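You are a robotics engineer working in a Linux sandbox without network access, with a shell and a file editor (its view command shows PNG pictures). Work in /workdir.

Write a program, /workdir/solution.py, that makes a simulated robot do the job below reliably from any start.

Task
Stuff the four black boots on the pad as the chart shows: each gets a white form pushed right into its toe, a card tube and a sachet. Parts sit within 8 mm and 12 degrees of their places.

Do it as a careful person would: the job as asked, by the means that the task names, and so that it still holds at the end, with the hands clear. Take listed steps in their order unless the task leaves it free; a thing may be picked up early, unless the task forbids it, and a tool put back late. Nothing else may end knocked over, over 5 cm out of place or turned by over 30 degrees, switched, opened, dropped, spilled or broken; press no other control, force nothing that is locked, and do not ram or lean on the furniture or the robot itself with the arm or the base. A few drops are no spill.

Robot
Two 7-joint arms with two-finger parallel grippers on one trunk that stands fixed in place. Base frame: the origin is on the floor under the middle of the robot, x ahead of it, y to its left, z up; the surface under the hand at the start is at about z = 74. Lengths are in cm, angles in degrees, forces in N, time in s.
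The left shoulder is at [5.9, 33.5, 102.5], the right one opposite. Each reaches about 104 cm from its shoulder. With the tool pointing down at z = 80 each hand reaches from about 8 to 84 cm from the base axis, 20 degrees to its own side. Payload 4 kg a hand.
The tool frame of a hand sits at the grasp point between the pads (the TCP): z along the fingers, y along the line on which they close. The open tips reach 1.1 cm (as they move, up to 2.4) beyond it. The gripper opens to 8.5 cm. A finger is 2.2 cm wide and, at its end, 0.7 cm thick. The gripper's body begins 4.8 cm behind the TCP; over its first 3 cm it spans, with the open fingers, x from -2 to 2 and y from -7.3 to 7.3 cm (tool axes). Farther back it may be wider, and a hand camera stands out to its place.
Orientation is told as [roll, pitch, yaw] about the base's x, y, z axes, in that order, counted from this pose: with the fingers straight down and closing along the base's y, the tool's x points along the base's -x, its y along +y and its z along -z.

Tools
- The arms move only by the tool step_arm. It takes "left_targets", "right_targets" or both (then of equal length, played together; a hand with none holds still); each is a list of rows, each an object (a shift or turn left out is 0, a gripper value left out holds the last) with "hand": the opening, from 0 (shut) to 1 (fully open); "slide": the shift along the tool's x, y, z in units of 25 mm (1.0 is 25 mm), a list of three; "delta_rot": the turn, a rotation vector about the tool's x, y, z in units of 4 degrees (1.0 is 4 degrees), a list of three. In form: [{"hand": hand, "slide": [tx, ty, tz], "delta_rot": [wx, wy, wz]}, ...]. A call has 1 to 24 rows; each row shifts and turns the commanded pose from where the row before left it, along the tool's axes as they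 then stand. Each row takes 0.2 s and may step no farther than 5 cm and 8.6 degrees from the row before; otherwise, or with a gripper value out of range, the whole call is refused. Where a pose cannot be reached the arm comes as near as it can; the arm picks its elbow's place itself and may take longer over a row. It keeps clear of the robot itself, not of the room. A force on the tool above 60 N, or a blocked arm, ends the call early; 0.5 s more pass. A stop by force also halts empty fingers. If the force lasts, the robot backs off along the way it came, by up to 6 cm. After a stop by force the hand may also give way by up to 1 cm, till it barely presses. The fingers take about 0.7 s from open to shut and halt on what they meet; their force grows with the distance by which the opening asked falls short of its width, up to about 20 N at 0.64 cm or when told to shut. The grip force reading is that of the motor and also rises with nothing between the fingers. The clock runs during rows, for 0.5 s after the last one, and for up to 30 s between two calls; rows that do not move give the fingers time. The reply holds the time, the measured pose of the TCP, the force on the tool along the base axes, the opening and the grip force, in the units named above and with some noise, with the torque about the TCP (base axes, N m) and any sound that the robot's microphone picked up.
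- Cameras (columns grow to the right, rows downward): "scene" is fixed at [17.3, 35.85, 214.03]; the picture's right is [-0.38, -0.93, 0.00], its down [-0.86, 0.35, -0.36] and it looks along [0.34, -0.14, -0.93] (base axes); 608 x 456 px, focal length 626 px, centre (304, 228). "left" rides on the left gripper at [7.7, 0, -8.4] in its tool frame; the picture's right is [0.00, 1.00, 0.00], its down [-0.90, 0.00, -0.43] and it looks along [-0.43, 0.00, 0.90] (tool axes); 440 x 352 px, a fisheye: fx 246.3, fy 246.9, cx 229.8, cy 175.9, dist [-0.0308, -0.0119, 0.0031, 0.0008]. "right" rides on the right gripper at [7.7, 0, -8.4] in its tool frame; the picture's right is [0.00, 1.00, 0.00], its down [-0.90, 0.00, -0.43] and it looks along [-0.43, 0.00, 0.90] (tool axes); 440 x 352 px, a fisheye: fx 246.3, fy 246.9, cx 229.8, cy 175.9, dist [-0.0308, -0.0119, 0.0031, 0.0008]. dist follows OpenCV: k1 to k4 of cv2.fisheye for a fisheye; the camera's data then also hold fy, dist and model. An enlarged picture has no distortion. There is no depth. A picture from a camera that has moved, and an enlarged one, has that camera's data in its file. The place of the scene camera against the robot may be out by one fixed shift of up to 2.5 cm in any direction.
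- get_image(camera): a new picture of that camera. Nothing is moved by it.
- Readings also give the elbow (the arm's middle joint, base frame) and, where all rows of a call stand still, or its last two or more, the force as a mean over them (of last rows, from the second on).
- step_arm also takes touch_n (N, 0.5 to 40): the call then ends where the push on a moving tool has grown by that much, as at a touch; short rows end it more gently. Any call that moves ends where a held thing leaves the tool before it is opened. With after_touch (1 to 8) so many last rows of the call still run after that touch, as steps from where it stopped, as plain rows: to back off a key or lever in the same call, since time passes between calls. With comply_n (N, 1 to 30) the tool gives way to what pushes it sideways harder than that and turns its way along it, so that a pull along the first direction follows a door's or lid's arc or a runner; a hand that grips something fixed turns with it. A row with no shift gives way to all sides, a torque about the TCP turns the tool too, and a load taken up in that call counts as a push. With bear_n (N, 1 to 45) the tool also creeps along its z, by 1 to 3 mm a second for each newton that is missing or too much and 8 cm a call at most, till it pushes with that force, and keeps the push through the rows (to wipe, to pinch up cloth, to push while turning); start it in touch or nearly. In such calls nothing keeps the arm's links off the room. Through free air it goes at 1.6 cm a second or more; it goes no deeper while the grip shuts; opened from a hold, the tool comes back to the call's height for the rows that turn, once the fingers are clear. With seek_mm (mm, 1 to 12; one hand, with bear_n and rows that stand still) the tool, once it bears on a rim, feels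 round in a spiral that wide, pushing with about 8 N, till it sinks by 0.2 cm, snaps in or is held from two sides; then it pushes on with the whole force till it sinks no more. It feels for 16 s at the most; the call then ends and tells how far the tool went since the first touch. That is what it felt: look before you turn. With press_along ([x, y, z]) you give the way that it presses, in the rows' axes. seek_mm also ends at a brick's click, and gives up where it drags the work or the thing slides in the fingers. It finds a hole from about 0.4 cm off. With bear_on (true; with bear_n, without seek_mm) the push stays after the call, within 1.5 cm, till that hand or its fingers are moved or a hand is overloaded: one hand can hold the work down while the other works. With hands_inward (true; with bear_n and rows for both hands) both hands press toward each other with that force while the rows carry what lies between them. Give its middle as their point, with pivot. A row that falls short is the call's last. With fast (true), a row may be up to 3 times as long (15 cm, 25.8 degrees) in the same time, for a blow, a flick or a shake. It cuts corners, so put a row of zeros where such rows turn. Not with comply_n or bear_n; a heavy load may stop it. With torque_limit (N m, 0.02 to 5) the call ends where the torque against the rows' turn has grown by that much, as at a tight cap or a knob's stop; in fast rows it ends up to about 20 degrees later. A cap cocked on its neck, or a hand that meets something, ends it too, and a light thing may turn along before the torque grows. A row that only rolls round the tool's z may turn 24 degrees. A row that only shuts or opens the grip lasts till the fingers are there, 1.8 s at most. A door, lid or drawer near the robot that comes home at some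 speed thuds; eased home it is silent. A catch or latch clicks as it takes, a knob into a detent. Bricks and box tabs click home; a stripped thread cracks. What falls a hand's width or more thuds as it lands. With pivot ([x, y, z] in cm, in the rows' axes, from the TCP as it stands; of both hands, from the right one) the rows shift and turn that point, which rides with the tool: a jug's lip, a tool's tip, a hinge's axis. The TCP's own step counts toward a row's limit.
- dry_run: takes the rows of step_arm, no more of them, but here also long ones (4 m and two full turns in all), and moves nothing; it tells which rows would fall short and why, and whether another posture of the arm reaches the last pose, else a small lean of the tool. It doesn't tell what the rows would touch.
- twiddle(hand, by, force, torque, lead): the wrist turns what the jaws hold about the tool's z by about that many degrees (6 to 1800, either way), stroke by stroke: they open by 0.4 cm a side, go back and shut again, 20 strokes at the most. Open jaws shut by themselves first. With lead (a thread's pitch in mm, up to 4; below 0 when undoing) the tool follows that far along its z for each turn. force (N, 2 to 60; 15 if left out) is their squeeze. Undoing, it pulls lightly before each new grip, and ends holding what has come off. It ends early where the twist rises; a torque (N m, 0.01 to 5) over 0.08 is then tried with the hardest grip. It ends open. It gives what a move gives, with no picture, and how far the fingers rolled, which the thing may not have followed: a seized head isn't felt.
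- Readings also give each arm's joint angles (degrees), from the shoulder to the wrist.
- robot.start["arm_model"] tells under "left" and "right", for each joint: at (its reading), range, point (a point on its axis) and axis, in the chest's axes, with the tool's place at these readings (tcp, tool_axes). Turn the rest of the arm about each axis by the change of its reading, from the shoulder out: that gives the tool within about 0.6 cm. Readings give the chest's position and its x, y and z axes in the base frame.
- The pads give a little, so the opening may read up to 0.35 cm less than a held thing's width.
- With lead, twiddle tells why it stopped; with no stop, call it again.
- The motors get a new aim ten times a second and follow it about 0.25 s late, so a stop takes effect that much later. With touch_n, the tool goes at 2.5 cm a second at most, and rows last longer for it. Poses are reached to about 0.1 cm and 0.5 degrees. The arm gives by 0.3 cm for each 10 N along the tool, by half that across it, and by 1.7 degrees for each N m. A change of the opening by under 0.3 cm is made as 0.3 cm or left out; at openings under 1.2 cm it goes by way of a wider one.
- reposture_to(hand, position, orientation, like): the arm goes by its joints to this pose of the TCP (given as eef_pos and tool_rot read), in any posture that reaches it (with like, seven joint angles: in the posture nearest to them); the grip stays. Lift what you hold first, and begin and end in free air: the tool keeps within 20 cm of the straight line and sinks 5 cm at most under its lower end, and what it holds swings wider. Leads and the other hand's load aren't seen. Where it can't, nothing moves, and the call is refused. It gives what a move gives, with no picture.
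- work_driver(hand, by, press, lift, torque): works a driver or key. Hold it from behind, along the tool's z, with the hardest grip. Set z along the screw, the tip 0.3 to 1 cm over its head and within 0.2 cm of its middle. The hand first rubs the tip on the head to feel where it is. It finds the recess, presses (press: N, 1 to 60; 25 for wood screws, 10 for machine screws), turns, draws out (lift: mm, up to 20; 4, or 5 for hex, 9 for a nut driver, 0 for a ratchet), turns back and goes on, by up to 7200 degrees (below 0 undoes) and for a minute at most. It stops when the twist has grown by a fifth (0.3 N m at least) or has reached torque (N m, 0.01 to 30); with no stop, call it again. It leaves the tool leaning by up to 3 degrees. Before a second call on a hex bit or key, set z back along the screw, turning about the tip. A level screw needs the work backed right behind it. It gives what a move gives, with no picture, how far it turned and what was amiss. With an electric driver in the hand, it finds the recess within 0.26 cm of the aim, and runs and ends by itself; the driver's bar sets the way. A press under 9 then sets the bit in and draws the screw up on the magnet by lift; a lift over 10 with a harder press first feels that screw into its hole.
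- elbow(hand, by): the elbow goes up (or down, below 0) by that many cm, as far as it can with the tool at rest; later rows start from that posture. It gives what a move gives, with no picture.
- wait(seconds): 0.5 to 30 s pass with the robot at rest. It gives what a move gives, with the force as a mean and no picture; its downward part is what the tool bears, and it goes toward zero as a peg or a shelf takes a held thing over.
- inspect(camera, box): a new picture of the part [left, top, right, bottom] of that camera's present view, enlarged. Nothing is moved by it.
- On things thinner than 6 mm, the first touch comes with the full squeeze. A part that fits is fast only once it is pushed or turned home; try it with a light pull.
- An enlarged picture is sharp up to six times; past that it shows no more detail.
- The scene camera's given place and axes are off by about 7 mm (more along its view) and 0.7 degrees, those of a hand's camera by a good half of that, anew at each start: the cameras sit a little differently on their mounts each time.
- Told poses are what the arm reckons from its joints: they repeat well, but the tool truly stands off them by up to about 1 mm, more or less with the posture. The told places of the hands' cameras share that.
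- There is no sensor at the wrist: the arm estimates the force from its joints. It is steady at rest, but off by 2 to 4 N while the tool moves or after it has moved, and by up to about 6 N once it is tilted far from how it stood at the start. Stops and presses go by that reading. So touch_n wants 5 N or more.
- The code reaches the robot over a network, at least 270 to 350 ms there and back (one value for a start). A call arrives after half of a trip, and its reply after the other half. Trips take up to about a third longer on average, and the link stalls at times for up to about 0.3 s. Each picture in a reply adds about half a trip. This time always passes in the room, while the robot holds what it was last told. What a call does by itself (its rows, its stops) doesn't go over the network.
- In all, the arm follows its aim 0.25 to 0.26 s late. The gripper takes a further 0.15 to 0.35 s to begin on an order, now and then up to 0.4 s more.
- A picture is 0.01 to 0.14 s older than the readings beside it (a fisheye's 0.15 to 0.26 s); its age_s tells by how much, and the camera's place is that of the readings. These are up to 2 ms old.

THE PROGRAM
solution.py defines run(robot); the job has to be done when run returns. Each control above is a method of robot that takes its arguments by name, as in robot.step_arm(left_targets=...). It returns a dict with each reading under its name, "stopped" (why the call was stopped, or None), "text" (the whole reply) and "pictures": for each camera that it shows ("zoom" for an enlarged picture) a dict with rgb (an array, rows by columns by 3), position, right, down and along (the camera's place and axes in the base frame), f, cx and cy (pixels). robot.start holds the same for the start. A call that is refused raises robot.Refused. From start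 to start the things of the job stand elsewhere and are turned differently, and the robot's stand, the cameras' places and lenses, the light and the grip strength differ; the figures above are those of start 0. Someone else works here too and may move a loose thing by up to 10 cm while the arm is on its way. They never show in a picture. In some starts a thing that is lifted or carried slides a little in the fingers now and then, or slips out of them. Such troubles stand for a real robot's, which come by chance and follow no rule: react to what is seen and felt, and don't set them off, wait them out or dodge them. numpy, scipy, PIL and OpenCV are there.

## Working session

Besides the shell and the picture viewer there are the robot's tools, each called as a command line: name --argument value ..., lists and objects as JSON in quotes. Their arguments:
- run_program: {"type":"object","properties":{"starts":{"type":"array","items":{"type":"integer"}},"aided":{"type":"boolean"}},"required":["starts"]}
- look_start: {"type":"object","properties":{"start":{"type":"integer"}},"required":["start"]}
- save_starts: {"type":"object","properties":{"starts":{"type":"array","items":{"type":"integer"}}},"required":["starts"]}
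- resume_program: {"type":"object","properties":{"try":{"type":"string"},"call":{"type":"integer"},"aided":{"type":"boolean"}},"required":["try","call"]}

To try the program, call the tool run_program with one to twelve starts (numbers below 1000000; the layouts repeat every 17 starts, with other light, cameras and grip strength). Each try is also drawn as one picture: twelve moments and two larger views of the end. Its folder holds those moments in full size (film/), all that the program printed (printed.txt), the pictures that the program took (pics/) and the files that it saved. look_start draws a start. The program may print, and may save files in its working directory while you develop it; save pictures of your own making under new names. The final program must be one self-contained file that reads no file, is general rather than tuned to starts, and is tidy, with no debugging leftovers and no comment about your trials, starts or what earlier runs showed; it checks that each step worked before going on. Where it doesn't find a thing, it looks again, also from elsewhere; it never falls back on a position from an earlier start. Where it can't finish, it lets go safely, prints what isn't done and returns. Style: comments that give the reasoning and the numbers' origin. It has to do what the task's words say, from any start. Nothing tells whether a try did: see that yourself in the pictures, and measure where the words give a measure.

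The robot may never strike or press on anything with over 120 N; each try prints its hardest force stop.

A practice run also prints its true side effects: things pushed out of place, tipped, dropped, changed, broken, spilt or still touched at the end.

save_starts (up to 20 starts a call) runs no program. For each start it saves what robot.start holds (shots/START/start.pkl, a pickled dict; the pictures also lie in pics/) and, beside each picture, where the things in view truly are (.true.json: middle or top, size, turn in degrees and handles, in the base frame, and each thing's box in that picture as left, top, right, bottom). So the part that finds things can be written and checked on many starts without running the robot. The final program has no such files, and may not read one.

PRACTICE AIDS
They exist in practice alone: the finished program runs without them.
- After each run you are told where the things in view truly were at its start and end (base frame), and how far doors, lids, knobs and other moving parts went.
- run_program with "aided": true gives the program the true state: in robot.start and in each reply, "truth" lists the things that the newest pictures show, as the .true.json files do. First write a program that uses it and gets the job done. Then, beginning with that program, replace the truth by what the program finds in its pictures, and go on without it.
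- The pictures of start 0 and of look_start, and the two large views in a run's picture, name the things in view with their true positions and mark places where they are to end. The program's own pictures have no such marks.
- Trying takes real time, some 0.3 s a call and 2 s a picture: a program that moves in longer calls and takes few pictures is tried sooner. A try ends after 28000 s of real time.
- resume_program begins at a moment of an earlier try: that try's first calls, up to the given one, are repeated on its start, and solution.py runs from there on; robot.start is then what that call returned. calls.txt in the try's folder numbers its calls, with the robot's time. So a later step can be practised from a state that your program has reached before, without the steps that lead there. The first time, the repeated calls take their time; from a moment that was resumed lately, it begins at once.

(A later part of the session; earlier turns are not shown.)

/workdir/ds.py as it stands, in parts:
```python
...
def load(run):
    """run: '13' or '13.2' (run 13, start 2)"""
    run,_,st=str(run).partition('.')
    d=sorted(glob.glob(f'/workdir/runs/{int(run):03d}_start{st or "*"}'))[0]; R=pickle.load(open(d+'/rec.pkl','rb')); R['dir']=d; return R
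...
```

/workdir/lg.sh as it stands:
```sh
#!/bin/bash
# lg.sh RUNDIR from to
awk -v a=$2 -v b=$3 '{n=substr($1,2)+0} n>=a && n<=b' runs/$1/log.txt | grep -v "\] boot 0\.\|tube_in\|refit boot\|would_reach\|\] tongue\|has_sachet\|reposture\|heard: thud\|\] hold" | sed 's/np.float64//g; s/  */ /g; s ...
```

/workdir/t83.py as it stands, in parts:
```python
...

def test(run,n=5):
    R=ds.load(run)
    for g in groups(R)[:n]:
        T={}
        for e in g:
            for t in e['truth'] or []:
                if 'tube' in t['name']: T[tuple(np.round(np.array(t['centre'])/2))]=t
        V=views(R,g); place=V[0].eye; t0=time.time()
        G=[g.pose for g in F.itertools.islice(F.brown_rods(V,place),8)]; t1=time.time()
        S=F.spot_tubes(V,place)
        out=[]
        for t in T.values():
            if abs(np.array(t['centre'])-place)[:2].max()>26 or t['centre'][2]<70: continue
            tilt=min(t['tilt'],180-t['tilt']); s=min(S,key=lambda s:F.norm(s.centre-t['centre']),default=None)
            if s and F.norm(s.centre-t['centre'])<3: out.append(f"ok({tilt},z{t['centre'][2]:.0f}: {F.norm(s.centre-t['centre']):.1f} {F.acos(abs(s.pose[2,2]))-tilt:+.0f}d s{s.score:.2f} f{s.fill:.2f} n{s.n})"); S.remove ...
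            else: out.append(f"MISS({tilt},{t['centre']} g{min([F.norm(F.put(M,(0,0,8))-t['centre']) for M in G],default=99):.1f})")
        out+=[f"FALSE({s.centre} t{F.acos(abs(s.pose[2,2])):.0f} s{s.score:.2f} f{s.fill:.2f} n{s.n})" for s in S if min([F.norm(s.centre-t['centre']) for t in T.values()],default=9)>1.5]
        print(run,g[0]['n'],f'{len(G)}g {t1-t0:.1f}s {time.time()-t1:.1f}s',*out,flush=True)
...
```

run_program --starts '[0,1,3,5,6,8,9,14,15,16]' --aided true

```text
start 0: the program ran to its end; ended at 1401 s after 575 calls; force stops 0; side effects: stuff tube on the floor; picture: runs/073_start0/film.png
truly, at the start (base frame, cm): marked boot pad middle [62.2, 16.5, 74.2], turned -90.0 degrees; left black boot middle [62.1, 34.7, 84.2], turned 0.0 degrees; right black boot middle [62.1, 23.5, 84.2], turned 0.0 degrees; left black boot middle [62.1, 9.5, 84.2], turned 0.0 degrees; right black boot middle [62.1, -1.7, 84.2], turned 0.0 degrees; white shoe form middle [50.1, 48.1, 78.9], turned 3.0 degrees; card tube middle [60.7, -14.5, 82.0], turned 77.0 degrees; silica gel sachet middle [44.3, -16.7, 77.1], turned -89.0 degrees; white shoe form middle [50.6, 61.2, 78.9], turned -5.0 degrees; card tube middle [70.3, -31.4, 82.0], turned -39.0 degrees; silica gel sachet middle [44.4, -23.9, 77.1], turned -89.0 degrees; white shoe form middle [69.2, 47.6, 78.9], turned -1.0 degrees; card tube middle [71.9, -14.5, 82.0], turned 111.0 degrees; silica gel sachet middle [49.3, -16.6, 77.1], turned -89.0 degrees; white shoe form middle [79.7, 59.1, 78.9], turned 7.0 degrees; card tube middle [94.4, -15.7, 82.0], turned 95.0 degrees
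truly, at the end (base frame, cm): marked boot pad middle [62.2, 16.5, 74.2], turned -90.0 degrees; left black boot middle [62.1, 34.7, 84.2], turned 0.0 degrees; right black boot middle [62.1, 23.5, 84.2], turned 0.0 degrees; left black boot middle [62.1, 9.5, 84.2], turned 0.0 degrees; right black boot middle [62.1, -1.7, 84.2], turned 0.0 degrees; white shoe form middle [50.1, 48.1, 78.9], turned 3.0 degrees; card tube middle [40.8, 0.2, 2.7], turned -89.0 degrees; silica gel sachet middle [44.3, -16.7, 77.1], turned -89.0 degrees; white shoe form middle [50.6, 61.2, 78.9], turned -5.0 degrees; card tube middle [54.2, 23.4, 85.7], turned -10.0 degrees; silica gel sachet middle [44.4, -23.9, 77.1], turned -89.0 degrees; white shoe form middle [69.2, 47.6, 78.9], turned -1.0 degrees; card tube middle [54.2, 34.7, 85.7], turned 101.0 degrees; silica gel sachet middle [49.3, -16.6, 77.1], turned -89.0 degrees; white shoe form middle [79.7, 59.1, 78.9], turned 7.0 degrees; card tube middle [54.1, 9.4, 85.7], turned 154.0 degrees
[79] DROP [ -8.  -1. 113.] R [-8,-14,94]t70; [97] LAY R; OK
[171] DROP [ -6. -16. 113.] R; OK
[253] DROP [-14.  -5. 113.] R [18,-4,77]t89; [280] LAY [290] the hand met something. R [18,-4,77]t90; [313] LAY R [0,-79,75]t85; OK
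[379] the tube is not where it was. R; R [7,-65,76]t52 [-2,-67,75]t89; [420] the tube is not where it was. R; [440] the tube is not where it was. R; R; R [4,-67,75]t89; [499] the tube is not where it was. R; R; R [5,-67,75]t88; [555] the tube is not where it was. R; FAILED
cpu 158 calls 575 t 1399.7

start 1: the program ran to its end; ended at 1058 s after 465 calls; force stops 0; side effects: none; picture: runs/073_start1/film.png
truly, at the start (base frame, cm): marked boot pad middle [53.9, 26.7, 74.2], turned -91.0 degrees; left black boot middle [54.0, 44.9, 84.2], turned -1.0 degrees; right black boot middle [53.9, 33.7, 84.2], turned -1.0 degrees; left black boot middle [53.7, 19.7, 84.2], turned -1.0 degrees; right black boot middle [53.6, 8.5, 84.2], turned -1.0 degrees; white shoe form middle [41.8, 58.9, 78.9], turned -2.0 degrees; card tube middle [49.7, -7.9, 82.0], turned -117.0 degrees; silica gel sachet middle [35.8, -7.7, 77.1], turned -92.0 degrees; white shoe form middle [41.2, 73.1, 78.9], turned -19.0 degrees; card tube middle [70.1, -25.4, 82.0], turned -46.0 degrees; silica gel sachet middle [35.5, -14.9, 77.1], turned -92.0 degrees; white shoe form middle [62.5, 58.8, 78.9], turned 1.0 degrees; card tube middle [72.5, -12.2, 82.0], turned 126.0 degrees; silica gel sachet middle [40.7, -7.9, 77.1], turned -92.0 degrees; white shoe form middle [64.9, 69.8, 78.9], turned 19.0 degrees; card tube middle [61.5, -8.0, 82.0], turned -68.0 degrees
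truly, at the end (base frame, cm): marked boot pad middle [53.9, 26.7, 74.2], turned -91.0 degrees; left black boot middle [54.0, 44.9, 84.2], turned -1.0 degrees; right black boot middle [53.9, 33.7, 84.2], turned -1.0 degrees; left black boot middle [53.7, 19.7, 84.2], turned -1.0 degrees; right black boot middle [53.6, 8.5, 84.2], turned -1.0 degrees; white shoe form middle [41.8, 58.9, 78.9], turned -2.0 degrees; card tube middle [49.0, 8.4, 85.6], turned -138.0 degrees; silica gel sachet middle [35.8, -7.7, 77.1], turned -92.0 degrees; white shoe form middle [41.2, 73.1, 78.9], turned -19.0 degrees; card tube middle [45.8, 33.8, 85.7], turned -46.0 degrees; silica gel sachet middle [35.5, -14.9, 77.1], turned -92.0 degrees; white shoe form middle [62.5, 58.8, 78.9], turned 1.0 degrees; card tube middle [64.5, 27.2, 79.4], turned -47.0 degrees; silica gel sachet middle [40.7, -7.9, 77.1], turned -92.0 degrees; white shoe form middle [64.9, 69.8, 78.9], turned 19.0 degrees; card tube middle [46.0, 45.0, 85.7], turned -100.0 degrees
[79] DROP [ -8. -12. 113.] R; OK
[129] DROP [  2. -13. 113.] R; OK
R; R [3,-67,76]t88; [235] the tube is not where it was. R; R [-1,-67,76]t88; [286] the tube is not where it was. R; R; R [3,-67,76]t88; [355] the tube is not where it was. R; R [-1,-67,76]t88; [401] the tube is not where it was. R; R [1,-66,76]t81; [445] the tube is not where it was. R; FAILED
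cpu 142 calls 465 t 1057.3

start 3: the program ran to its end; ended at 868 s after 376 calls; force stops 0; side effects: none; picture: runs/073_start3/film.png
truly, at the start (base frame, cm): marked boot pad middle [49.9, 15.7, 74.2], turned -88.0 degrees; left black boot middle [49.3, 33.8, 84.2], turned 2.0 degrees; right black boot middle [49.6, 22.7, 84.2], turned 2.0 degrees; left black boot middle [50.0, 8.6, 84.2], turned 2.0 degrees; right black boot middle [50.3, -2.5, 84.2], turned 2.0 degrees; white shoe form middle [42.0, 47.6, 78.9], turned 7.0 degrees; card tube middle [54.2, -16.6, 82.0], turned -111.0 degrees; silica gel sachet middle [39.4, -17.9, 77.1], turned -102.0 degrees; white shoe form middle [42.4, 62.3, 78.9], turned -1.0 degrees; card tube middle [63.4, -31.1, 82.0], turned -89.0 degrees; silica gel sachet middle [38.0, -25.0, 77.1], turned -102.0 degrees; white shoe form middle [65.0, 47.4, 78.9], turned -2.0 degrees; card tube middle [71.7, -10.7, 82.0], turned 166.0 degrees; silica gel sachet middle [44.3, -18.9, 77.1], turned -102.0 degrees; white shoe form middle [68.8, 60.9, 78.9], turned 4.0 degrees; card tube middle [73.7, -20.0, 82.0], turned 107.0 degrees
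truly, at the end (base frame, cm): marked boot pad middle [49.9, 15.7, 74.2], turned -88.0 degrees; left black boot middle [49.3, 33.8, 84.2], turned 2.0 degrees; right black boot middle [49.6, 22.7, 84.2], turned 2.0 degrees; left black boot middle [50.0, 8.6, 84.2], turned 2.0 degrees; right black boot middle [50.3, -2.5, 84.2], turned 2.0 degrees; white shoe form middle [42.0, 47.6, 78.9], turned 7.0 degrees; card tube middle [42.0, 8.4, 85.7], turned -33.0 degrees; silica gel sachet middle [39.5, -18.0, 77.1], turned -102.0 degrees; white shoe form middle [42.4, 62.3, 78.9], turned -1.0 degrees; card tube middle [42.6, -3.0, 85.7], turned -73.0 degrees; silica gel sachet middle [38.0, -25.0, 77.1], turned -102.0 degrees; white shoe form middle [65.0, 47.4, 78.9], turned -2.0 degrees; card tube middle [41.1, 33.8, 85.7], turned 138.0 degrees; silica gel sachet middle [44.1, -18.9, 77.1], turned -102.0 degrees; white shoe form middle [68.8, 60.9, 78.9], turned 4.0 degrees; card tube middle [41.6, 22.3, 85.7], turned 153.0 degrees
[79] DROP [  1. -27. 113.] R [7,-44,77]t90; OK
[142] DROP [-13.   4. 113.] R [-7,5,94]t89; [165] LAY R [7,-45,77]t90 [6,-62,79]t57; OK
[236] DROP [ 10. -44. 113.] R [7,-45,77]t90 [25,-48,77]t89 [4,-79,75]t87; [260] the tube is not where it was. R [7,-45,76]t89 [25,-48,77]t90; [283] the tube is not where it was. R [25,-48,77]t89 [7,-45,77]t90; OK
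[335] DROP [  6. -36. 105.] R [9,-33,77]t89; OK
cpu 135 calls 376 t 867.5

start 5: the program ran to its end; ended at 1139 s after 515 calls; force stops 0; side effects: stuff tube on the floor; picture: runs/073_start5/film.png
truly, at the start (base frame, cm): marked boot pad middle [57.2, 11.8, 74.2], turned -92.0 degrees; left black boot middle [57.8, 30.0, 84.2], turned -2.0 degrees; right black boot middle [57.4, 18.8, 84.2], turned -2.0 degrees; left black boot middle [56.9, 4.8, 84.2], turned -2.0 degrees; right black boot middle [56.5, -6.3, 84.2], turned -2.0 degrees; white shoe form middle [46.9, 43.0, 78.9], turned 3.0 degrees; card tube middle [80.6, -16.3, 82.0], turned -4.0 degrees; silica gel sachet middle [50.1, -19.1, 77.1], turned -90.0 degrees; white shoe form middle [46.2, 57.1, 78.9], turned 3.0 degrees; card tube middle [61.9, -38.5, 82.0], turned 13.0 degrees; silica gel sachet middle [50.2, -26.3, 77.1], turned -90.0 degrees; white shoe form middle [66.2, 44.3, 78.9], turned 0.0 degrees; card tube middle [82.4, -28.1, 82.0], turned -163.0 degrees; silica gel sachet middle [55.1, -19.0, 77.1], turned -90.0 degrees; white shoe form middle [67.5, 55.0, 78.9], turned -3.0 degrees; card tube middle [64.0, -23.1, 82.0], turned -104.0 degrees
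truly, at the end (base frame, cm): marked boot pad middle [57.2, 11.8, 74.2], turned -92.0 degrees; left black boot middle [57.8, 30.0, 84.2], turned -2.0 degrees; right black boot middle [57.4, 18.8, 84.2], turned -2.0 degrees; left black boot middle [56.9, 4.8, 84.2], turned -2.0 degrees; right black boot middle [56.5, -6.3, 84.2], turned -2.0 degrees; white shoe form middle [46.9, 43.0, 78.9], turned 3.0 degrees; card tube middle [19.7, -18.1, 2.7], turned 136.0 degrees; silica gel sachet middle [50.1, -19.1, 77.1], turned -90.0 degrees; white shoe form middle [46.2, 57.1, 78.9], turned 3.0 degrees; card tube middle [49.3, 19.0, 85.7], turned 42.0 degrees; silica gel sachet middle [50.1, -26.3, 77.1], turned -90.0 degrees; white shoe form middle [66.2, 44.3, 78.9], turned 0.0 degrees; card tube middle [48.6, 5.4, 85.7], turned -173.0 degrees; silica gel sachet middle [55.1, -19.0, 77.1], turned -90.0 degrees; white shoe form middle [67.5, 55.0, 78.9], turned -3.0 degrees; card tube middle [49.5, 30.5, 85.7], turned -173.0 degrees
[79] DROP [-11.  14. 113.] R [-8,14,94]t75; [97] LAY R; OK
[182] DROP [  4. -11. 113.] R [22,-31,77]t90; OK
[244] DROP [ 26. -41. 113.] R [22,-31,77]t89 [15,-54,77]t89 [7,-67,76]t70; OK
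[293] the tube is not where it was. R; [306] LAY R; [351] DROP [-14. -18. 113.] R; R; R; R; R; R; R; R; R; [505] no tube was found. FAILED
cpu 118 calls 515 t 1138.5

start 6: the program ran to its end; ended at 1064 s after 528 calls; force stops 0; side effects: stuff tube on the floor; picture: runs/073_start6/film.png
truly, at the start (base frame, cm): marked boot pad middle [53.6, 16.8, 74.2], turned -89.0 degrees; left black boot middle [53.1, 34.9, 84.2], turned 1.0 degrees; right black boot middle [53.4, 23.8, 84.2], turned 1.0 degrees; left black boot middle [53.7, 9.7, 84.2], turned 1.0 degrees; right black boot middle [54.0, -1.4, 84.2], turned 1.0 degrees; white shoe form middle [40.1, 48.2, 78.9], turned 3.0 degrees; card tube middle [55.3, -17.4, 82.0], turned 152.0 degrees; silica gel sachet middle [37.0, -14.5, 77.1], turned -99.0 degrees; white shoe form middle [41.2, 59.7, 78.9], turned -2.0 degrees; card tube middle [47.7, -31.9, 82.0], turned -139.0 degrees; silica gel sachet middle [35.8, -21.6, 77.1], turned -99.0 degrees; white shoe form middle [62.3, 48.9, 78.9], turned 3.0 degrees; card tube middle [67.2, -13.8, 82.0], turned 19.0 degrees; silica gel sachet middle [41.9, -15.3, 77.1], turned -99.0 degrees; white shoe form middle [66.8, 59.1, 78.9], turned 10.0 degrees; card tube middle [66.0, -29.5, 82.0], turned -71.0 degrees
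truly, at the end (base frame, cm): marked boot pad middle [53.6, 16.8, 74.2], turned -89.0 degrees; left black boot middle [53.1, 34.9, 84.2], turned 1.0 degrees; right black boot middle [53.4, 23.8, 84.2], turned 1.0 degrees; left black boot middle [53.7, 9.7, 84.2], turned 1.0 degrees; right black boot middle [54.0, -1.4, 84.2], turned 1.0 degrees; white shoe form middle [40.1, 48.2, 78.9], turned 3.0 degrees; card tube middle [-29.1, 34.0, 2.7], turned -160.0 degrees; white shoe form middle [41.2, 59.7, 78.9], turned -2.0 degrees; card tube middle [45.3, 23.4, 85.7], turned 94.0 degrees; silica gel sachet middle [35.8, -21.6, 77.1], turned -99.0 degrees; white shoe form middle [62.3, 48.9, 78.9], turned 3.0 degrees; card tube middle [44.9, 35.0, 85.7], turned -10.0 degrees; white shoe form middle [66.8, 59.1, 78.9], turned 10.0 degrees; card tube middle [45.5, 9.9, 85.7], turned -160.0 degrees; link plate middle [40.2, 76.6, 77.2], turned 0.0 degrees; left sole middle [52.5, -60.9, 76.7], turned 0.0 degrees
[79] DROP [-14.  18. 113.] R; OK
[139] DROP [-11. -13. 113.] R [2,-13,88]t42; [161] LAY R; OK
[224] DROP [  9. -43. 113.] R [23,-57,77]t89 [1,-80,75]t89; OK
[269] the tube is not where it was. R; R [-6,-66,76]t78; [316] the tube is not where it was. R; R [-6,-66,76]t79; [363] the tube is not where it was. R; R; R; R; R; R; R; R; R; [518] no tube was found. FAILED
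cpu 114 calls 528 t 1063.3

start 8: the program ran to its end; ended at 768 s after 349 calls; force stops 0; side effects: none; picture: runs/073_start8/film.png
truly, at the start (base frame, cm): marked boot pad middle [57.2, 21.5, 74.2], turned -90.0 degrees; left black boot middle [57.1, 39.7, 84.2], turned 0.0 degrees; right black boot middle [57.1, 28.5, 84.2], turned 0.0 degrees; left black boot middle [57.1, 14.5, 84.2], turned 0.0 degrees; right black boot middle [57.1, 3.3, 84.2], turned 0.0 degrees; white shoe form middle [45.7, 51.8, 78.9], turned -1.0 degrees; card tube middle [60.9, -11.5, 82.0], turned -163.0 degrees; silica gel sachet middle [42.1, -15.9, 77.1], turned -85.0 degrees; white shoe form middle [45.5, 63.5, 78.9], turned -16.0 degrees; card tube middle [60.2, -24.5, 82.0], turned -81.0 degrees; silica gel sachet middle [42.7, -23.1, 77.1], turned -85.0 degrees; white shoe form middle [67.6, 53.9, 78.9], turned 2.0 degrees; card tube middle [85.5, -3.2, 82.0], turned -133.0 degrees; silica gel sachet middle [47.1, -15.5, 77.1], turned -85.0 degrees; white shoe form middle [64.0, 64.3, 78.9], turned -4.0 degrees; card tube middle [78.4, -19.4, 82.0], turned -69.0 degrees
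truly, at the end (base frame, cm): marked boot pad middle [57.2, 21.5, 74.2], turned -90.0 degrees; left black boot middle [57.1, 39.7, 84.2], turned 0.0 degrees; right black boot middle [57.1, 28.5, 84.2], turned 0.0 degrees; left black boot middle [57.1, 14.5, 84.2], turned 0.0 degrees; right black boot middle [57.1, 3.3, 84.2], turned 0.0 degrees; white shoe form middle [45.7, 51.8, 78.9], turned -1.0 degrees; card tube middle [49.2, 14.3, 85.7], turned 56.0 degrees; silica gel sachet middle [42.1, -15.9, 77.1], turned -85.0 degrees; white shoe form middle [45.5, 63.5, 78.9], turned -16.0 degrees; card tube middle [49.0, 39.9, 85.7], turned -104.0 degrees; silica gel sachet middle [42.7, -23.1, 77.1], turned -85.0 degrees; white shoe form middle [67.6, 53.9, 78.9], turned 2.0 degrees; card tube middle [49.3, 3.1, 85.7], turned -170.0 degrees; silica gel sachet middle [47.1, -15.5, 77.1], turned -85.0 degrees; white shoe form middle [64.0, 64.3, 78.9], turned -4.0 degrees; card tube middle [49.0, 28.3, 85.7], turned -34.0 degrees
[79] DROP [ -1. -18. 113.] R [5,-36,77]t89; OK
[147] DROP [ 16. -15. 113.] R [25,-31,77]t89 [6,-37,77]t89; OK
[213] the tube is not where it was. R [24,-31,77]t90 [5,-36,77]t90; [242] DROP [  2. -34. 104.] R [-1,-40,77]t90 [24,-31,77]t90; OK
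[296] DROP [-14. -17. 113.] R [8,-38,77]t89; OK
cpu 95 calls 349 t 767.7

start 9: the program ran to its end; ended at 960 s after 479 calls; force stops 0; side effects: stuff tube on the floor; picture: runs/073_start9/film.png
truly, at the start (base frame, cm): marked boot pad middle [53.9, 21.8, 74.2], turned -87.0 degrees; left black boot middle [52.9, 39.9, 84.2], turned 3.0 degrees; right black boot middle [53.5, 28.8, 84.2], turned 3.0 degrees; left black boot middle [54.1, 14.8, 84.2], turned 3.0 degrees; right black boot middle [54.6, 3.6, 84.2], turned 3.0 degrees; white shoe form middle [46.7, 53.0, 78.9], turned -1.0 degrees; card tube middle [66.6, -11.9, 82.0], turned -79.0 degrees; silica gel sachet middle [42.0, -13.1, 77.1], turned -60.0 degrees; white shoe form middle [46.1, 67.1, 78.9], turned 2.0 degrees; card tube middle [63.4, -23.3, 82.0], turned 99.0 degrees; silica gel sachet middle [45.5, -19.3, 77.1], turned -60.0 degrees; white shoe form middle [68.4, 53.7, 78.9], turned 1.0 degrees; card tube middle [77.6, -4.5, 82.0], turned 178.0 degrees; silica gel sachet middle [46.3, -10.6, 77.1], turned -60.0 degrees; white shoe form middle [66.4, 68.1, 78.9], turned 24.0 degrees; card tube middle [81.2, -13.4, 82.0], turned -50.0 degrees
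truly, at the end (base frame, cm): marked boot pad middle [53.9, 21.8, 74.2], turned -87.0 degrees; left black boot middle [52.9, 39.9, 84.2], turned 3.0 degrees; right black boot middle [53.4, 28.8, 84.2], turned 3.0 degrees; left black boot middle [54.1, 14.8, 84.2], turned 3.0 degrees; right black boot middle [54.6, 3.6, 84.2], turned 3.0 degrees; white shoe form middle [46.7, 53.0, 78.9], turned -1.0 degrees; card tube middle [46.3, 14.4, 85.7], turned -92.0 degrees; silica gel sachet middle [42.0, -13.1, 77.1], turned -60.0 degrees; white shoe form middle [46.1, 67.1, 78.9], turned 2.0 degrees; card tube middle [40.3, 66.0, 2.8], turned -126.0 degrees; silica gel sachet middle [45.5, -19.3, 77.1], turned -60.0 degrees; white shoe form middle [68.4, 53.7, 78.9], turned 1.0 degrees; card tube middle [45.0, 39.7, 85.7], turned 166.0 degrees; silica gel sachet middle [46.3, -10.6, 77.1], turned -60.0 degrees; white shoe form middle [66.4, 68.1, 78.9], turned 24.0 degrees; card tube middle [45.4, 28.2, 85.7], turned 13.0 degrees
[80] DROP [ -3.  -3. 113.] R; OK
[135] DROP [-14.  10. 113.] R [17,-28,77]t89; OK
[190] DROP [  7. -27. 104.] R [24,-23,77]t90; OK
R [-3,-67,75]t82; [270] the tube is not where it was. R; R [-2,-67,75]t84; [317] the tube is not where it was. R; R [-3,-67,75]t82; [366] the tube is not where it was. R; R [-3,-66,75]t80; [411] the tube is not where it was. R; R [-3,-67,75]t82; [457] the tube is not where it was. R; FAILED
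cpu 129 calls 479 t 959.9

start 14: the program ran to its end; ended at 1267 s after 573 calls; force stops 0; side effects: stuff tube on the floor; picture: runs/073_start14/film.png
truly, at the start (base frame, cm): marked boot pad middle [48.7, 27.0, 74.2], turned -90.0 degrees; left black boot middle [48.6, 45.2, 84.2], turned 0.0 degrees; right black boot middle [48.6, 34.1, 84.2], turned 0.0 degrees; left black boot middle [48.7, 20.0, 84.2], turned 0.0 degrees; right black boot middle [48.7, 8.9, 84.2], turned 0.0 degrees; white shoe form middle [35.7, 57.8, 78.9], turned 0.0 degrees; card tube middle [51.5, -6.6, 82.0], turned -69.0 degrees; silica gel sachet middle [34.6, -4.1, 77.1], turned -95.0 degrees; white shoe form middle [35.9, 72.5, 78.9], turned 1.0 degrees; card tube middle [48.0, -21.8, 82.0], turned -1.0 degrees; silica gel sachet middle [34.0, -11.3, 77.1], turned -95.0 degrees; white shoe form middle [56.3, 58.3, 78.9], turned -4.0 degrees; card tube middle [78.4, 1.9, 82.0], turned 159.0 degrees; silica gel sachet middle [39.6, -4.5, 77.1], turned -95.0 degrees; white shoe form middle [62.2, 70.7, 78.9], turned 9.0 degrees; card tube middle [65.3, -4.3, 82.0], turned -170.0 degrees
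truly, at the end (base frame, cm): marked boot pad middle [48.7, 27.0, 74.2], turned -90.0 degrees; left black boot middle [48.6, 45.2, 84.2], turned 0.0 degrees; right black boot middle [48.6, 34.1, 84.2], turned 0.0 degrees; left black boot middle [48.7, 20.0, 84.2], turned 0.0 degrees; right black boot middle [48.7, 8.9, 84.2], turned 0.0 degrees; white shoe form middle [35.7, 57.8, 78.9], turned 0.0 degrees; card tube middle [40.5, 34.2, 85.7], turned 26.0 degrees; silica gel sachet middle [34.6, -4.1, 77.1], turned -95.0 degrees; white shoe form middle [35.9, 72.5, 78.9], turned 1.0 degrees; card tube middle [27.4, 58.4, 2.7], turned 53.0 degrees; silica gel sachet middle [34.0, -11.3, 77.1], turned -95.0 degrees; white shoe form middle [56.3, 58.3, 78.9], turned -4.0 degrees; card tube middle [40.6, 20.1, 85.7], turned 136.0 degrees; silica gel sachet middle [39.6, -4.5, 77.1], turned -95.0 degrees; white shoe form middle [62.2, 70.7, 78.9], turned 9.0 degrees; card tube middle [40.2, 45.4, 85.7], turned 160.0 degrees
[79] DROP [-12.  11. 113.] R [-8,-6,94]t90; [106] LAY [111] the hand met something. R [-8,-6,94]t90; [137] LAY R [3,-65,77]t83; OK
[219] DROP [-14.   7. 113.] R; OK
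[274] DROP [ 26. -24. 113.] R [34,-32,77]t89; [302] the tube is not where it was. R; OK
R [-2,-67,76]t88; [369] the tube is not where it was. R; R [-2,-67,76]t88; [422] the tube is not where it was. R; R [-2,-67,76]t89; [466] the tube is not where it was. R; R [-2,-67,76]t87; [511] the tube is not where it was. R; R [-2,-67,76]t88; [555] the tube is not where it was. R; FAILED
cpu 149 calls 573 t 1266.7

start 15: the program ran to its end; ended at 739 s after 339 calls; force stops 0; side effects: none; picture: runs/073_start15/film.png
truly, at the start (base frame, cm): marked boot pad middle [51.0, 22.4, 74.2], turned -89.0 degrees; left black boot middle [50.7, 40.5, 84.2], turned 1.0 degrees; right black boot middle [50.9, 29.4, 84.2], turned 1.0 degrees; left black boot middle [51.0, 15.3, 84.2], turned 1.0 degrees; right black boot middle [51.2, 4.2, 84.2], turned 1.0 degrees; white shoe form middle [43.1, 52.8, 78.9], turned 1.0 degrees; card tube middle [58.7, -12.1, 82.0], turned -122.0 degrees; silica gel sachet middle [34.2, -7.9, 77.1], turned -92.0 degrees; white shoe form middle [40.4, 62.8, 78.9], turned 1.0 degrees; card tube middle [47.8, -24.2, 82.0], turned 28.0 degrees; silica gel sachet middle [34.0, -15.1, 77.1], turned -92.0 degrees; white shoe form middle [68.0, 53.3, 78.9], turned 2.0 degrees; card tube middle [71.8, -4.6, 82.0], turned -73.0 degrees; silica gel sachet middle [39.2, -8.0, 77.1], turned -92.0 degrees; white shoe form middle [61.2, 65.5, 78.9], turned -26.0 degrees; card tube middle [65.9, -28.6, 82.0], turned 87.0 degrees
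truly, at the end (base frame, cm): marked boot pad middle [51.0, 22.4, 74.2], turned -89.0 degrees; left black boot middle [50.7, 40.5, 84.2], turned 1.0 degrees; right black boot middle [50.9, 29.4, 84.2], turned 1.0 degrees; left black boot middle [51.0, 15.3, 84.2], turned 1.0 degrees; right black boot middle [51.2, 4.2, 84.2], turned 1.0 degrees; white shoe form middle [43.1, 52.8, 78.9], turned 1.0 degrees; card tube middle [43.0, 40.4, 85.7], turned -105.0 degrees; silica gel sachet middle [34.2, -7.9, 77.1], turned -92.0 degrees; white shoe form middle [40.4, 62.8, 78.9], turned 1.0 degrees; card tube middle [42.9, 29.2, 85.7], turned 55.0 degrees; silica gel sachet middle [34.0, -15.1, 77.1], turned -92.0 degrees; white shoe form middle [68.0, 53.3, 78.9], turned 2.0 degrees; card tube middle [43.3, 3.7, 85.7], turned -145.0 degrees; silica gel sachet middle [39.2, -8.0, 77.1], turned -92.0 degrees; white shoe form middle [61.2, 65.5, 78.9], turned -26.0 degrees; card tube middle [42.9, 15.2, 85.7], turned 118.0 degrees
[78] DROP [-12.  15. 113.] R [-8,20,94]t87; [105] LAY R; OK
[177] DROP [  7. -13. 113.] R [18,-15,84]t52; OK
[232] DROP [  8. -42. 113.] R [22,-34,77]t90 [18,-15,84]t53; OK
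[290] DROP [ -2. -18. 113.] R [23,-34,77]t89; OK
cpu 99 calls 339 t 738.7

start 16: the program ran to its end; ended at 1200 s after 514 calls; force stops 1, the hardest at 80 N; side effects: none; picture: runs/073_start16/film.png
truly, at the start (base frame, cm): marked boot pad middle [64.7, 21.0, 74.2], turned -90.0 degrees; left black boot middle [64.6, 39.2, 84.2], turned 0.0 degrees; right black boot middle [64.6, 28.0, 84.2], turned 0.0 degrees; left black boot middle [64.6, 14.0, 84.2], turned 0.0 degrees; right black boot middle [64.6, 2.8, 84.2], turned 0.0 degrees; white shoe form middle [51.0, 51.2, 78.9], turned 1.0 degrees; card tube middle [65.9, -13.8, 82.0], turned -68.0 degrees; silica gel sachet middle [49.3, -11.7, 77.1], turned -85.0 degrees; white shoe form middle [50.9, 65.6, 78.9], turned -4.0 degrees; card tube middle [60.5, -30.2, 82.0], turned 170.0 degrees; silica gel sachet middle [49.9, -18.8, 77.1], turned -85.0 degrees; white shoe form middle [74.1, 52.2, 78.9], turned -7.0 degrees; card tube middle [78.8, -11.0, 82.0], turned 14.0 degrees; silica gel sachet middle [54.2, -11.2, 77.1], turned -85.0 degrees; white shoe form middle [68.8, 63.2, 78.9], turned 1.0 degrees; card tube middle [87.8, -24.0, 82.0], turned 34.0 degrees
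truly, at the end (base frame, cm): marked boot pad middle [64.7, 21.0, 74.2], turned -90.0 degrees; left black boot middle [64.6, 39.2, 84.2], turned 0.0 degrees; right black boot middle [64.6, 28.0, 84.2], turned 0.0 degrees; left black boot middle [64.6, 14.0, 84.2], turned 0.0 degrees; right black boot middle [64.6, 2.8, 84.2], turned 0.0 degrees; white shoe form middle [51.0, 51.2, 78.9], turned 1.0 degrees; card tube middle [56.8, 2.7, 85.7], turned 59.0 degrees; silica gel sachet middle [49.3, -11.7, 77.1], turned -85.0 degrees; white shoe form middle [50.9, 65.6, 78.9], turned -4.0 degrees; card tube middle [56.5, 28.0, 85.7], turned 170.0 degrees; silica gel sachet middle [49.9, -18.8, 77.1], turned -85.0 degrees; white shoe form middle [74.1, 52.2, 78.9], turned -7.0 degrees; card tube middle [56.8, 39.3, 85.7], turned -2.0 degrees; silica gel sachet middle [54.2, -11.2, 77.1], turned -85.0 degrees; white shoe form middle [68.8, 63.2, 78.9], turned 1.0 degrees; card tube middle [56.7, 14.1, 85.7], turned 55.0 degrees
[80] DROP [-13.  21. 113.] R [-7,6,94]t89; [93] LAY R [1,-65,77]t76 [-2,-77,76]t81; [151] the tube is not where it was. R; OK
[211] DROP [ -6.  -7. 113.] R [5,-31,77]t90; OK
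[276] DROP [-14. -10. 113.] R [5,-31,77]t90 [-10,-5,94]t89; [300] LAY R [5,-31,77]t89 [2,-79,75]t87 [2,-67,74]t66; OK
[370] DROP [ -5. -28. 102.] R [-2,-30,77]t89; [399] the tube is not where it was. R; [421] the arm was stopped. R [-2,-30,77]t88; [449] LAY R [2,-61,81]t51; OK
cpu 147 calls 514 t 1199.2
```

```bash
cd /workdir && ./lg.sh 073_start16 368 450 200 | grep -v "refit tube 0.[0-3]" | head -50; python - <<'EOF'
import ds
R=ds.load('73.16')
for e in R['log']:
    if 394<=e['n']<=424 and e['name']!='dry_run': print(e['n'],e['name'],e['tag'],*[e['read'][s+k] for s in('left','right') for k in ('_eef_pos','_tool_rot')][:4],e['read']['right_elbow'],e['read']['left_elbow'],[ (t['centre'],t['tilt']) for t in e['truth'] or [] if 'tube' in t['name'] and t['centre'][2]<84])
EOF
```

```text
[368] took tube right gap 5.47 tilt 35
[370] DROP
[370] PRINT Trouble: the tube slipped out.
[392] refit tube 0.62 [62.72 -8.73 76.93] 41.6 err [0.22 0.07] yaw -122.0 tilt 89
[392] refit tube 0.62 [62.71 -8.73 76.94] 43.1 err [0.21 0.07] yaw -122.0 tilt 89
[392] rummage [66.97 -10.61 93.47] tube[62.7 -8.7 76.9]0.62[1. -0.09 0.03]
[399] PRINT Trouble: the tube is not where it was.
[409] rummage [67.08 -46.39 74.17]
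[421] bring_tube.approach stopped: stopped in row 7 (left hand): the force on the tool passed its limit at 80 N (the readings
[421] bring_tube.approach said: ['stops so far: 1, the hardest at 80 N']
[421] PRINT Trouble: the arm was stopped.
[422] recover said: ['stops so far: 1, the hardest at 80 N']
[424] use.park said: ['stops so far: 1, the hardest at 80 N']
[425] park.unwind said: ['stops so far: 1, the hardest at 80 N']
[426] park.unwind said: ['stops so far: 1, the hardest at 80 N']
[428] recover.rummage said: ['stops so far: 1, the hardest at 80 N']
[431] use.park said: ['stops so far: 1, the hardest at 80 N']
[432] park.unwind said: ['stops so far: 1, the hardest at 80 N']
[433] park.unwind said: ['stops so far: 1, the hardest at 80 N']
[435] recover.rummage said: ['stops so far: 1, the hardest at 80 N']
[438] recover.rummage said: ['stops so far: 1, the hardest at 80 N']
[441] use.park said: ['stops so far: 1, the hardest at 80 N']
[442] park.unwind said: ['stops so far: 1, the hardest at 80 N']
[443] park.unwind said: ['stops so far: 1, the hardest at 80 N']
[445] recover.rummage said: ['stops so far: 1, the hardest at 80 N']
[446] refit tube 0.61 [62.61 -8.74 76.89] 46.6 err [0.11 0.06] yaw -122.0 tilt 89
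[446] refit tube 0.61 [62.61 -8.74 76.89] 45.5 err [0.11 0.06] yaw -122.0 tilt 89
[446] rummage [62.71 -8.73 76.94] tube[62.6 -8.7 76.9]0.61[0.99 -0.11 0.03]
[448] tube_step.inspect said: ['stops so far: 1, the hardest at 80 N']
394 step_arm tube_step.inspect [42.0, 65.95, 117.02] [-0.1, 9.8, -140.2] [54.77, 0.86, 99.13] [-0.1, 25.8, -145.0] [18.21, -19.48, 140.41] [15.51, 41.11, 142.69] []
395 get_image tube_step.inspect [42.0, 65.95, 117.02] [-0.1, 9.8, -140.2] [54.77, 0.86, 99.13] [-0.1, 25.8, -145.0] [18.21, -19.48, 140.41] [15.51, 41.11, 142.69] [([62.5, -8.8, 76.9], 89)]
397 step_arm bring_tube.approach [42.0, 65.96, 117.02] [-0.1, 9.8, -140.2] [70.79, -42.44, 99.82] [23.4, -12.8, -162.8] [41.99, -27.11, 123.39] [15.51, 41.11, 142.69] []
398 step_arm bring_tube.approach [42.0, 65.96, 117.02] [-0.1, 9.8, -140.2] [72.77, -42.4, 82.96] [23.3, -13.0, -162.9] [44.71, -25.11, 116.98] [15.51, 41.11, 142.69] []
399 get_image bring_tube.approach [42.0, 65.96, 117.02] [-0.1, 9.8, -140.2] [72.77, -42.4, 82.96] [23.3, -13.0, -162.9] [44.71, -25.11, 116.98] [15.51, 41.11, 142.69] [([62.5, -8.8, 76.9], 89)]
400 step_arm recover [42.0, 65.96, 117.02] [-0.1, 9.8, -140.2] [72.96, -41.01, 88.61] [23.3, -13.0, -162.9] [44.19, -25.5, 118.5] [15.51, 41.11, 142.69] []
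402 step_arm recover.rummage [42.02, 65.94, 117.01] [-0.1, 9.8, -140.2] [63.83, -45.69, 114.19] [0.0, 25.6, 167.9] [21.8, -30.7, 141.42] [15.51, 41.11, 142.69] []
403 get_image recover.rummage [42.02, 65.94, 117.01] [-0.1, 9.8, -140.2] [63.83, -45.69, 114.19] [0.0, 25.6, 167.9] [21.8, -30.7, 141.42] [15.51, 41.11, 142.69] [([62.5, -8.8, 76.9], 89)]
405 step_arm recover.rummage [41.97, 65.99, 117.05] [0.0, 9.8, -140.2] [61.31, -24.54, 104.02] [0.2, 59.9, 105.2] [22.91, 1.61, 119.51] [15.51, 41.11, 142.69] []
406 get_image recover.rummage [41.97, 65.99, 117.05] [0.0, 9.8, -140.2] [61.31, -24.54, 104.02] [0.2, 59.9, 105.2] [22.91, 1.61, 119.51] [15.51, 41.11, 142.69] [([62.5, -8.8, 76.9], 89)]
408 step_arm recover.rummage [41.99, 65.96, 117.03] [0.0, 9.8, -140.2] [46.54, -55.86, 103.99] [-0.1, 59.9, -155.1] [-5.31, -73.4, 105.79] [15.51, 41.11, 142.69] []
409 get_image recover.rummage [41.99, 65.96, 117.03] [0.0, 9.8, -140.2] [46.54, -55.86, 103.99] [-0.1, 59.9, -155.1] [-5.31, -73.4, 105.79] [15.51, 41.11, 142.69] [([62.5, -8.8, 76.9], 89)]
411 step_arm tube_step.inspect [42.0, 65.97, 117.03] [-0.1, 9.8, -140.2] [54.86, 0.97, 99.23] [0.1, 25.5, -145.2] [35.31, -36.4, 132.5] [15.51, 41.11, 142.69] []
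412 get_image tube_step.inspect [42.0, 65.97, 117.03] [-0.1, 9.8, -140.2] [54.86, 0.97, 99.23] [0.1, 25.5, -145.2] [35.31, -36.4, 132.5] [15.51, 41.11, 142.69] [([62.5, -8.8, 76.9], 89)]
413 step_arm park.unwind [41.99, 65.97, 117.04] [-0.1, 9.8, -140.2] [54.91, 0.99, 116.95] [0.2, 25.4, -145.2] [31.51, -33.99, 136.0] [15.51, 41.11, 142.69] []
414 reposture_to park.unwind [41.99, 65.97, 117.04] [-0.1, 9.8, -140.2] [41.99, -33.05, 116.96] [-0.2, -0.1, -179.9] [10.89, -34.4, 144.3] [15.51, 41.11, 142.69] []
416 step_arm use.park [41.99, 65.97, 117.03] [-0.1, 9.8, -140.2] [41.91, -65.96, 117.14] [0.0, 10.1, 140.1] [15.61, -40.82, 142.71] [15.51, 41.11, 142.69] []
417 step_arm park.unwind [41.99, 65.98, 117.04] [-0.1, 9.8, -140.2] [41.92, -65.95, 117.15] [0.1, 10.1, 140.2] [15.5, -40.79, 142.7] [15.51, 41.11, 142.69] []
418 reposture_to park.unwind [41.99, 65.97, 117.03] [-0.1, 9.8, -140.2] [41.92, -65.97, 117.0] [0.1, 10.1, 140.2] [15.5, -40.79, 142.7] [15.51, 41.11, 142.69] []
420 step_arm bring_tube.approach [56.17, -4.86, 100.76] [44.2, -22.8, -53.0] [41.92, -65.96, 117.01] [0.1, 10.1, 140.2] [15.5, -40.69, 142.71] [4.7, -0.71, 127.61] []
421 step_arm bring_tube.approach [56.53, -5.33, 88.68] [49.4, -24.0, -55.1] [41.91, -65.95, 117.03] [0.1, 10.1, 140.2] [15.5, -40.69, 142.71] [1.91, -7.7, 112.5] []
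422 step_arm recover [54.17, -6.08, 93.4] [49.0, -24.2, -54.9] [41.92, -65.96, 117.01] [0.1, 10.1, 140.2] [15.5, -40.69, 142.71] [-0.61, -6.91, 114.09] []
424 step_arm use.park [41.86, 66.02, 116.77] [0.1, 9.7, -139.7] [41.92, -65.96, 117.01] [0.1, 10.1, 140.2] [15.5, -40.69, 142.71] [9.68, 50.39, 140.7] []
```

```bash
cd /workdir && sed -i 's/^def test(run,n=5):/def test(run,n=5):\n    pass/' t83.py; (python t83.py 9 73.0 73.1 73.3 73.5 73.6 > v/o1.txt 2>&1 &  python t83.py 9 73.8 73.9 73.14 73.15 73.16 > v/o2.txt 2>&1; wait); cat v/o1.txt v/o2.txt | sed 's/ok(0,z82: 0.. +0d s0.[6-9]. f\(1.0\|0.9\)[0-9]* n.)/+/g; s/ok(90,z77: 0.. [+-].d s0.[6-9]. f\(1.0\|0.9\). n.)/=/g; s/MISS([0-9],[^)]*85.[5-8]\] g[0-9.]*)//g; s/ [0-9]g [0-9.]*s [0-9.]*s//' | awk 'NF>2'
```

```text
73.0 84 ok(71,z94: 0.3 -1d s0.51 f1.00 n4) +
73.0 120 ok(0,z82: 0.1 +0d s0.81 f0.80 n4) + +
73.0 180 +
73.0 261  =
73.0 294   =
73.0 341 ok(0,z82: 0.0 +0d s0.81 f0.82 n4) FALSE([ 62.3 -62.   75.5] t85 s0.37 f0.68 n2)
73.1 83  + +
73.1 134  ok(70,z79: 0.5 -2d s0.40 f0.71 n3)
73.1 187  FALSE([ 52.  -39.9  75.5] t88 s0.35 f0.81 n3)
73.1 203  FALSE([ 56.2 -41.   75.6] t90 s0.39 f0.63 n2)
73.1 262  FALSE([ 52.  -39.8  75.6] t88 s0.36 f0.81 n3)
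73.1 329  FALSE([ 56.3 -39.7  76.2] t87 s0.39 f0.68 n2)
73.3 87 = ok(0,z82: 0.1 +0d s0.66 f0.85 n4) ok(0,z82: 0.1 +0d s0.65 f0.88 n4) ok(0,z82: 0.1 +0d s0.63 f0.86 n3)
73.3 152 ok(90,z94: 0.2 -1d s0.50 f0.69 n4)
73.3 190 ok(90,z77: 0.0 -0d s0.50 f1.00 n4) + ok(0,z82: 0.1 +0d s0.68 f0.55 n3)
73.3 240 = = FALSE([ 56.3 -62.8  75.2] t87 s0.39 f0.69 n2)
73.3 264 = MISS(90,[75.6, -31.8, 76.7] g17.5)
73.3 288 = =
73.3 340 = FALSE([ 56.3 -62.8  75.5] t89 s0.42 f0.53 n2)
73.5 84 ok(76,z94: 0.2 -1d s0.46 f0.86 n4)
73.5 120 + + + ok(0,z82: 0.1 +0d s0.71 f0.77 n4)
73.5 187 =
73.5 249 = ok(90,z77: 0.2 -1d s0.63 f0.82 n3) FALSE([ 63.3 -51.4  81.3] t37 s0.36 f0.51 n2)
73.5 329 ok(0,z82: 0.1 +0d s0.73 f0.68 n3) FALSE([ 61.1 -67.6  75.2] t90 s0.38 f0.59 n2)
73.5 390 FALSE([ 66.4 -53.4  78.4] t29 s0.38 f0.64 n2)
73.6 147 ok(42,z88: 0.1 +0d s0.52 f0.71 n4) +
73.6 179 ok(0,z82: 0.1 +0d s0.70 f0.76 n4) +
73.6 229 = FALSE([ 56.  -62.8  75.3] t90 s0.43 f0.57 n2)
73.6 290 FALSE([ 49.1 -49.2  76.2] t78 s0.36 f0.67 n3) FALSE([45.4  8.6 94.3] t53 s0.41 f0.70 n2)
73.6 337 FALSE([ 49.2 -49.2  76.2] t83 s0.37 f0.68 n3) FALSE([45.3  8.  94.4] t50 s0.44 f0.76 n2)
73.8 87 = ok(0,z82: 0.2 +1d s0.61 f0.77 n3) +
73.8 151 ok(90,z77: 0.2 -1d s0.73 f0.77 n3) ok(90,z77: 0.1 -1d s0.59 f1.00 n4) ok(0,z82: 0.1 +0d s0.73 f0.76 n4)
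73.8 217 = = FALSE([ 61.7 -41.3  79.1] t61 s0.40 f0.82 n3)
73.8 246 = ok(90,z77: 0.1 -0d s0.73 f0.89 n4) FALSE([ 62.  -41.2  79.3] t57 s0.36 f0.85 n3)
73.8 301  =
73.9 85 MISS(90,[71.8, -5.6, 76.8] g2.4) ok(0,z82: 0.1 +0d s0.46 f0.83 n4) ok(0,z82: 0.1 +0d s0.65 f0.86 n3) FALSE([71.8 -0.4 79.3] t29 s0.36 f0.63 n2) FALSE([68.9 -8.8 82.4] t30 s0.46 f0.58 n2)
73.9 140 = 
73.9 199 =
73.9 244 FALSE([ 54.  -44.8  75.1] t83 s0.36 f0.64 n3)
73.9 293 FALSE([ 54.  -44.9  75.1] t83 s0.36 f0.63 n3)
73.9 340 FALSE([ 54.1 -44.8  75.1] t83 s0.36 f0.66 n3)
73.14 84 ok(90,z94: 0.1 -0d s0.52 f0.96 n4)
73.14 115 ok(90,z94: 0.1 -0d s0.52 f0.99 n4) +
73.14 158 ok(0,z82: 0.1 +0d s0.82 f0.61 n4) + ok(0,z82: 0.0 +0d s0.79 f0.84 n3) + FALSE([ 46.7 -39.   75.7] t71 s0.39 f0.75 n2) FALSE([ 50.5 -46.   81.2] t57 s0.37 f0.50 n2)
73.14 279 =
73.14 346 FALSE([ 47.  -40.   75.6] t88 s0.37 f0.81 n3)
73.14 398 FALSE([ 47.1 -39.9  75.7] t88 s0.37 f0.79 n3)
73.15 83 ok(87,z94: 0.1 +0d s0.56 f0.70 n4)
73.15 125 + + + +
73.15 181 ok(52,z84: 0.1 +0d s0.67 f1.00 n4)
73.15 236 =
73.15 296  = ok(1,z86: 0.4 +2d s0.44 f0.52 n2)
73.16 84 ok(90,z94: 0.1 -1d s0.51 f1.00 n4)
73.16 117 ok(0,z82: 0.2 +0d s0.72 f0.72 n4) + + + FALSE([ 65.8 -43.9  76.9] t79 s0.39 f0.67 n2) FALSE([ 62.4 -55.9  76. ] t81 s0.38 f0.80 n2)
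73.16 161 MISS(0,[73.1, -21.0, 82.0] g1.6) + +
73.16 216 =
73.16 284 = ok(89,z94: 0.2 +1d s0.46 f0.83 n4)
73.16 318 = ok(0,z82: 0.1 +0d s0.76 f0.77 n4) FALSE([ 66.5 -57.7  75.2] t88 s0.38 f0.58 n2) FALSE([ 67.  -46.4  74.2] t67 s0.37 f0.75 n2)
73.16 374 ok(89,z77: 0.2 -0d s0.62 f0.93 n4) 
73.16 429 ok(89,z77: 0.1 -1d s0.61 f0.88 n4) 
```

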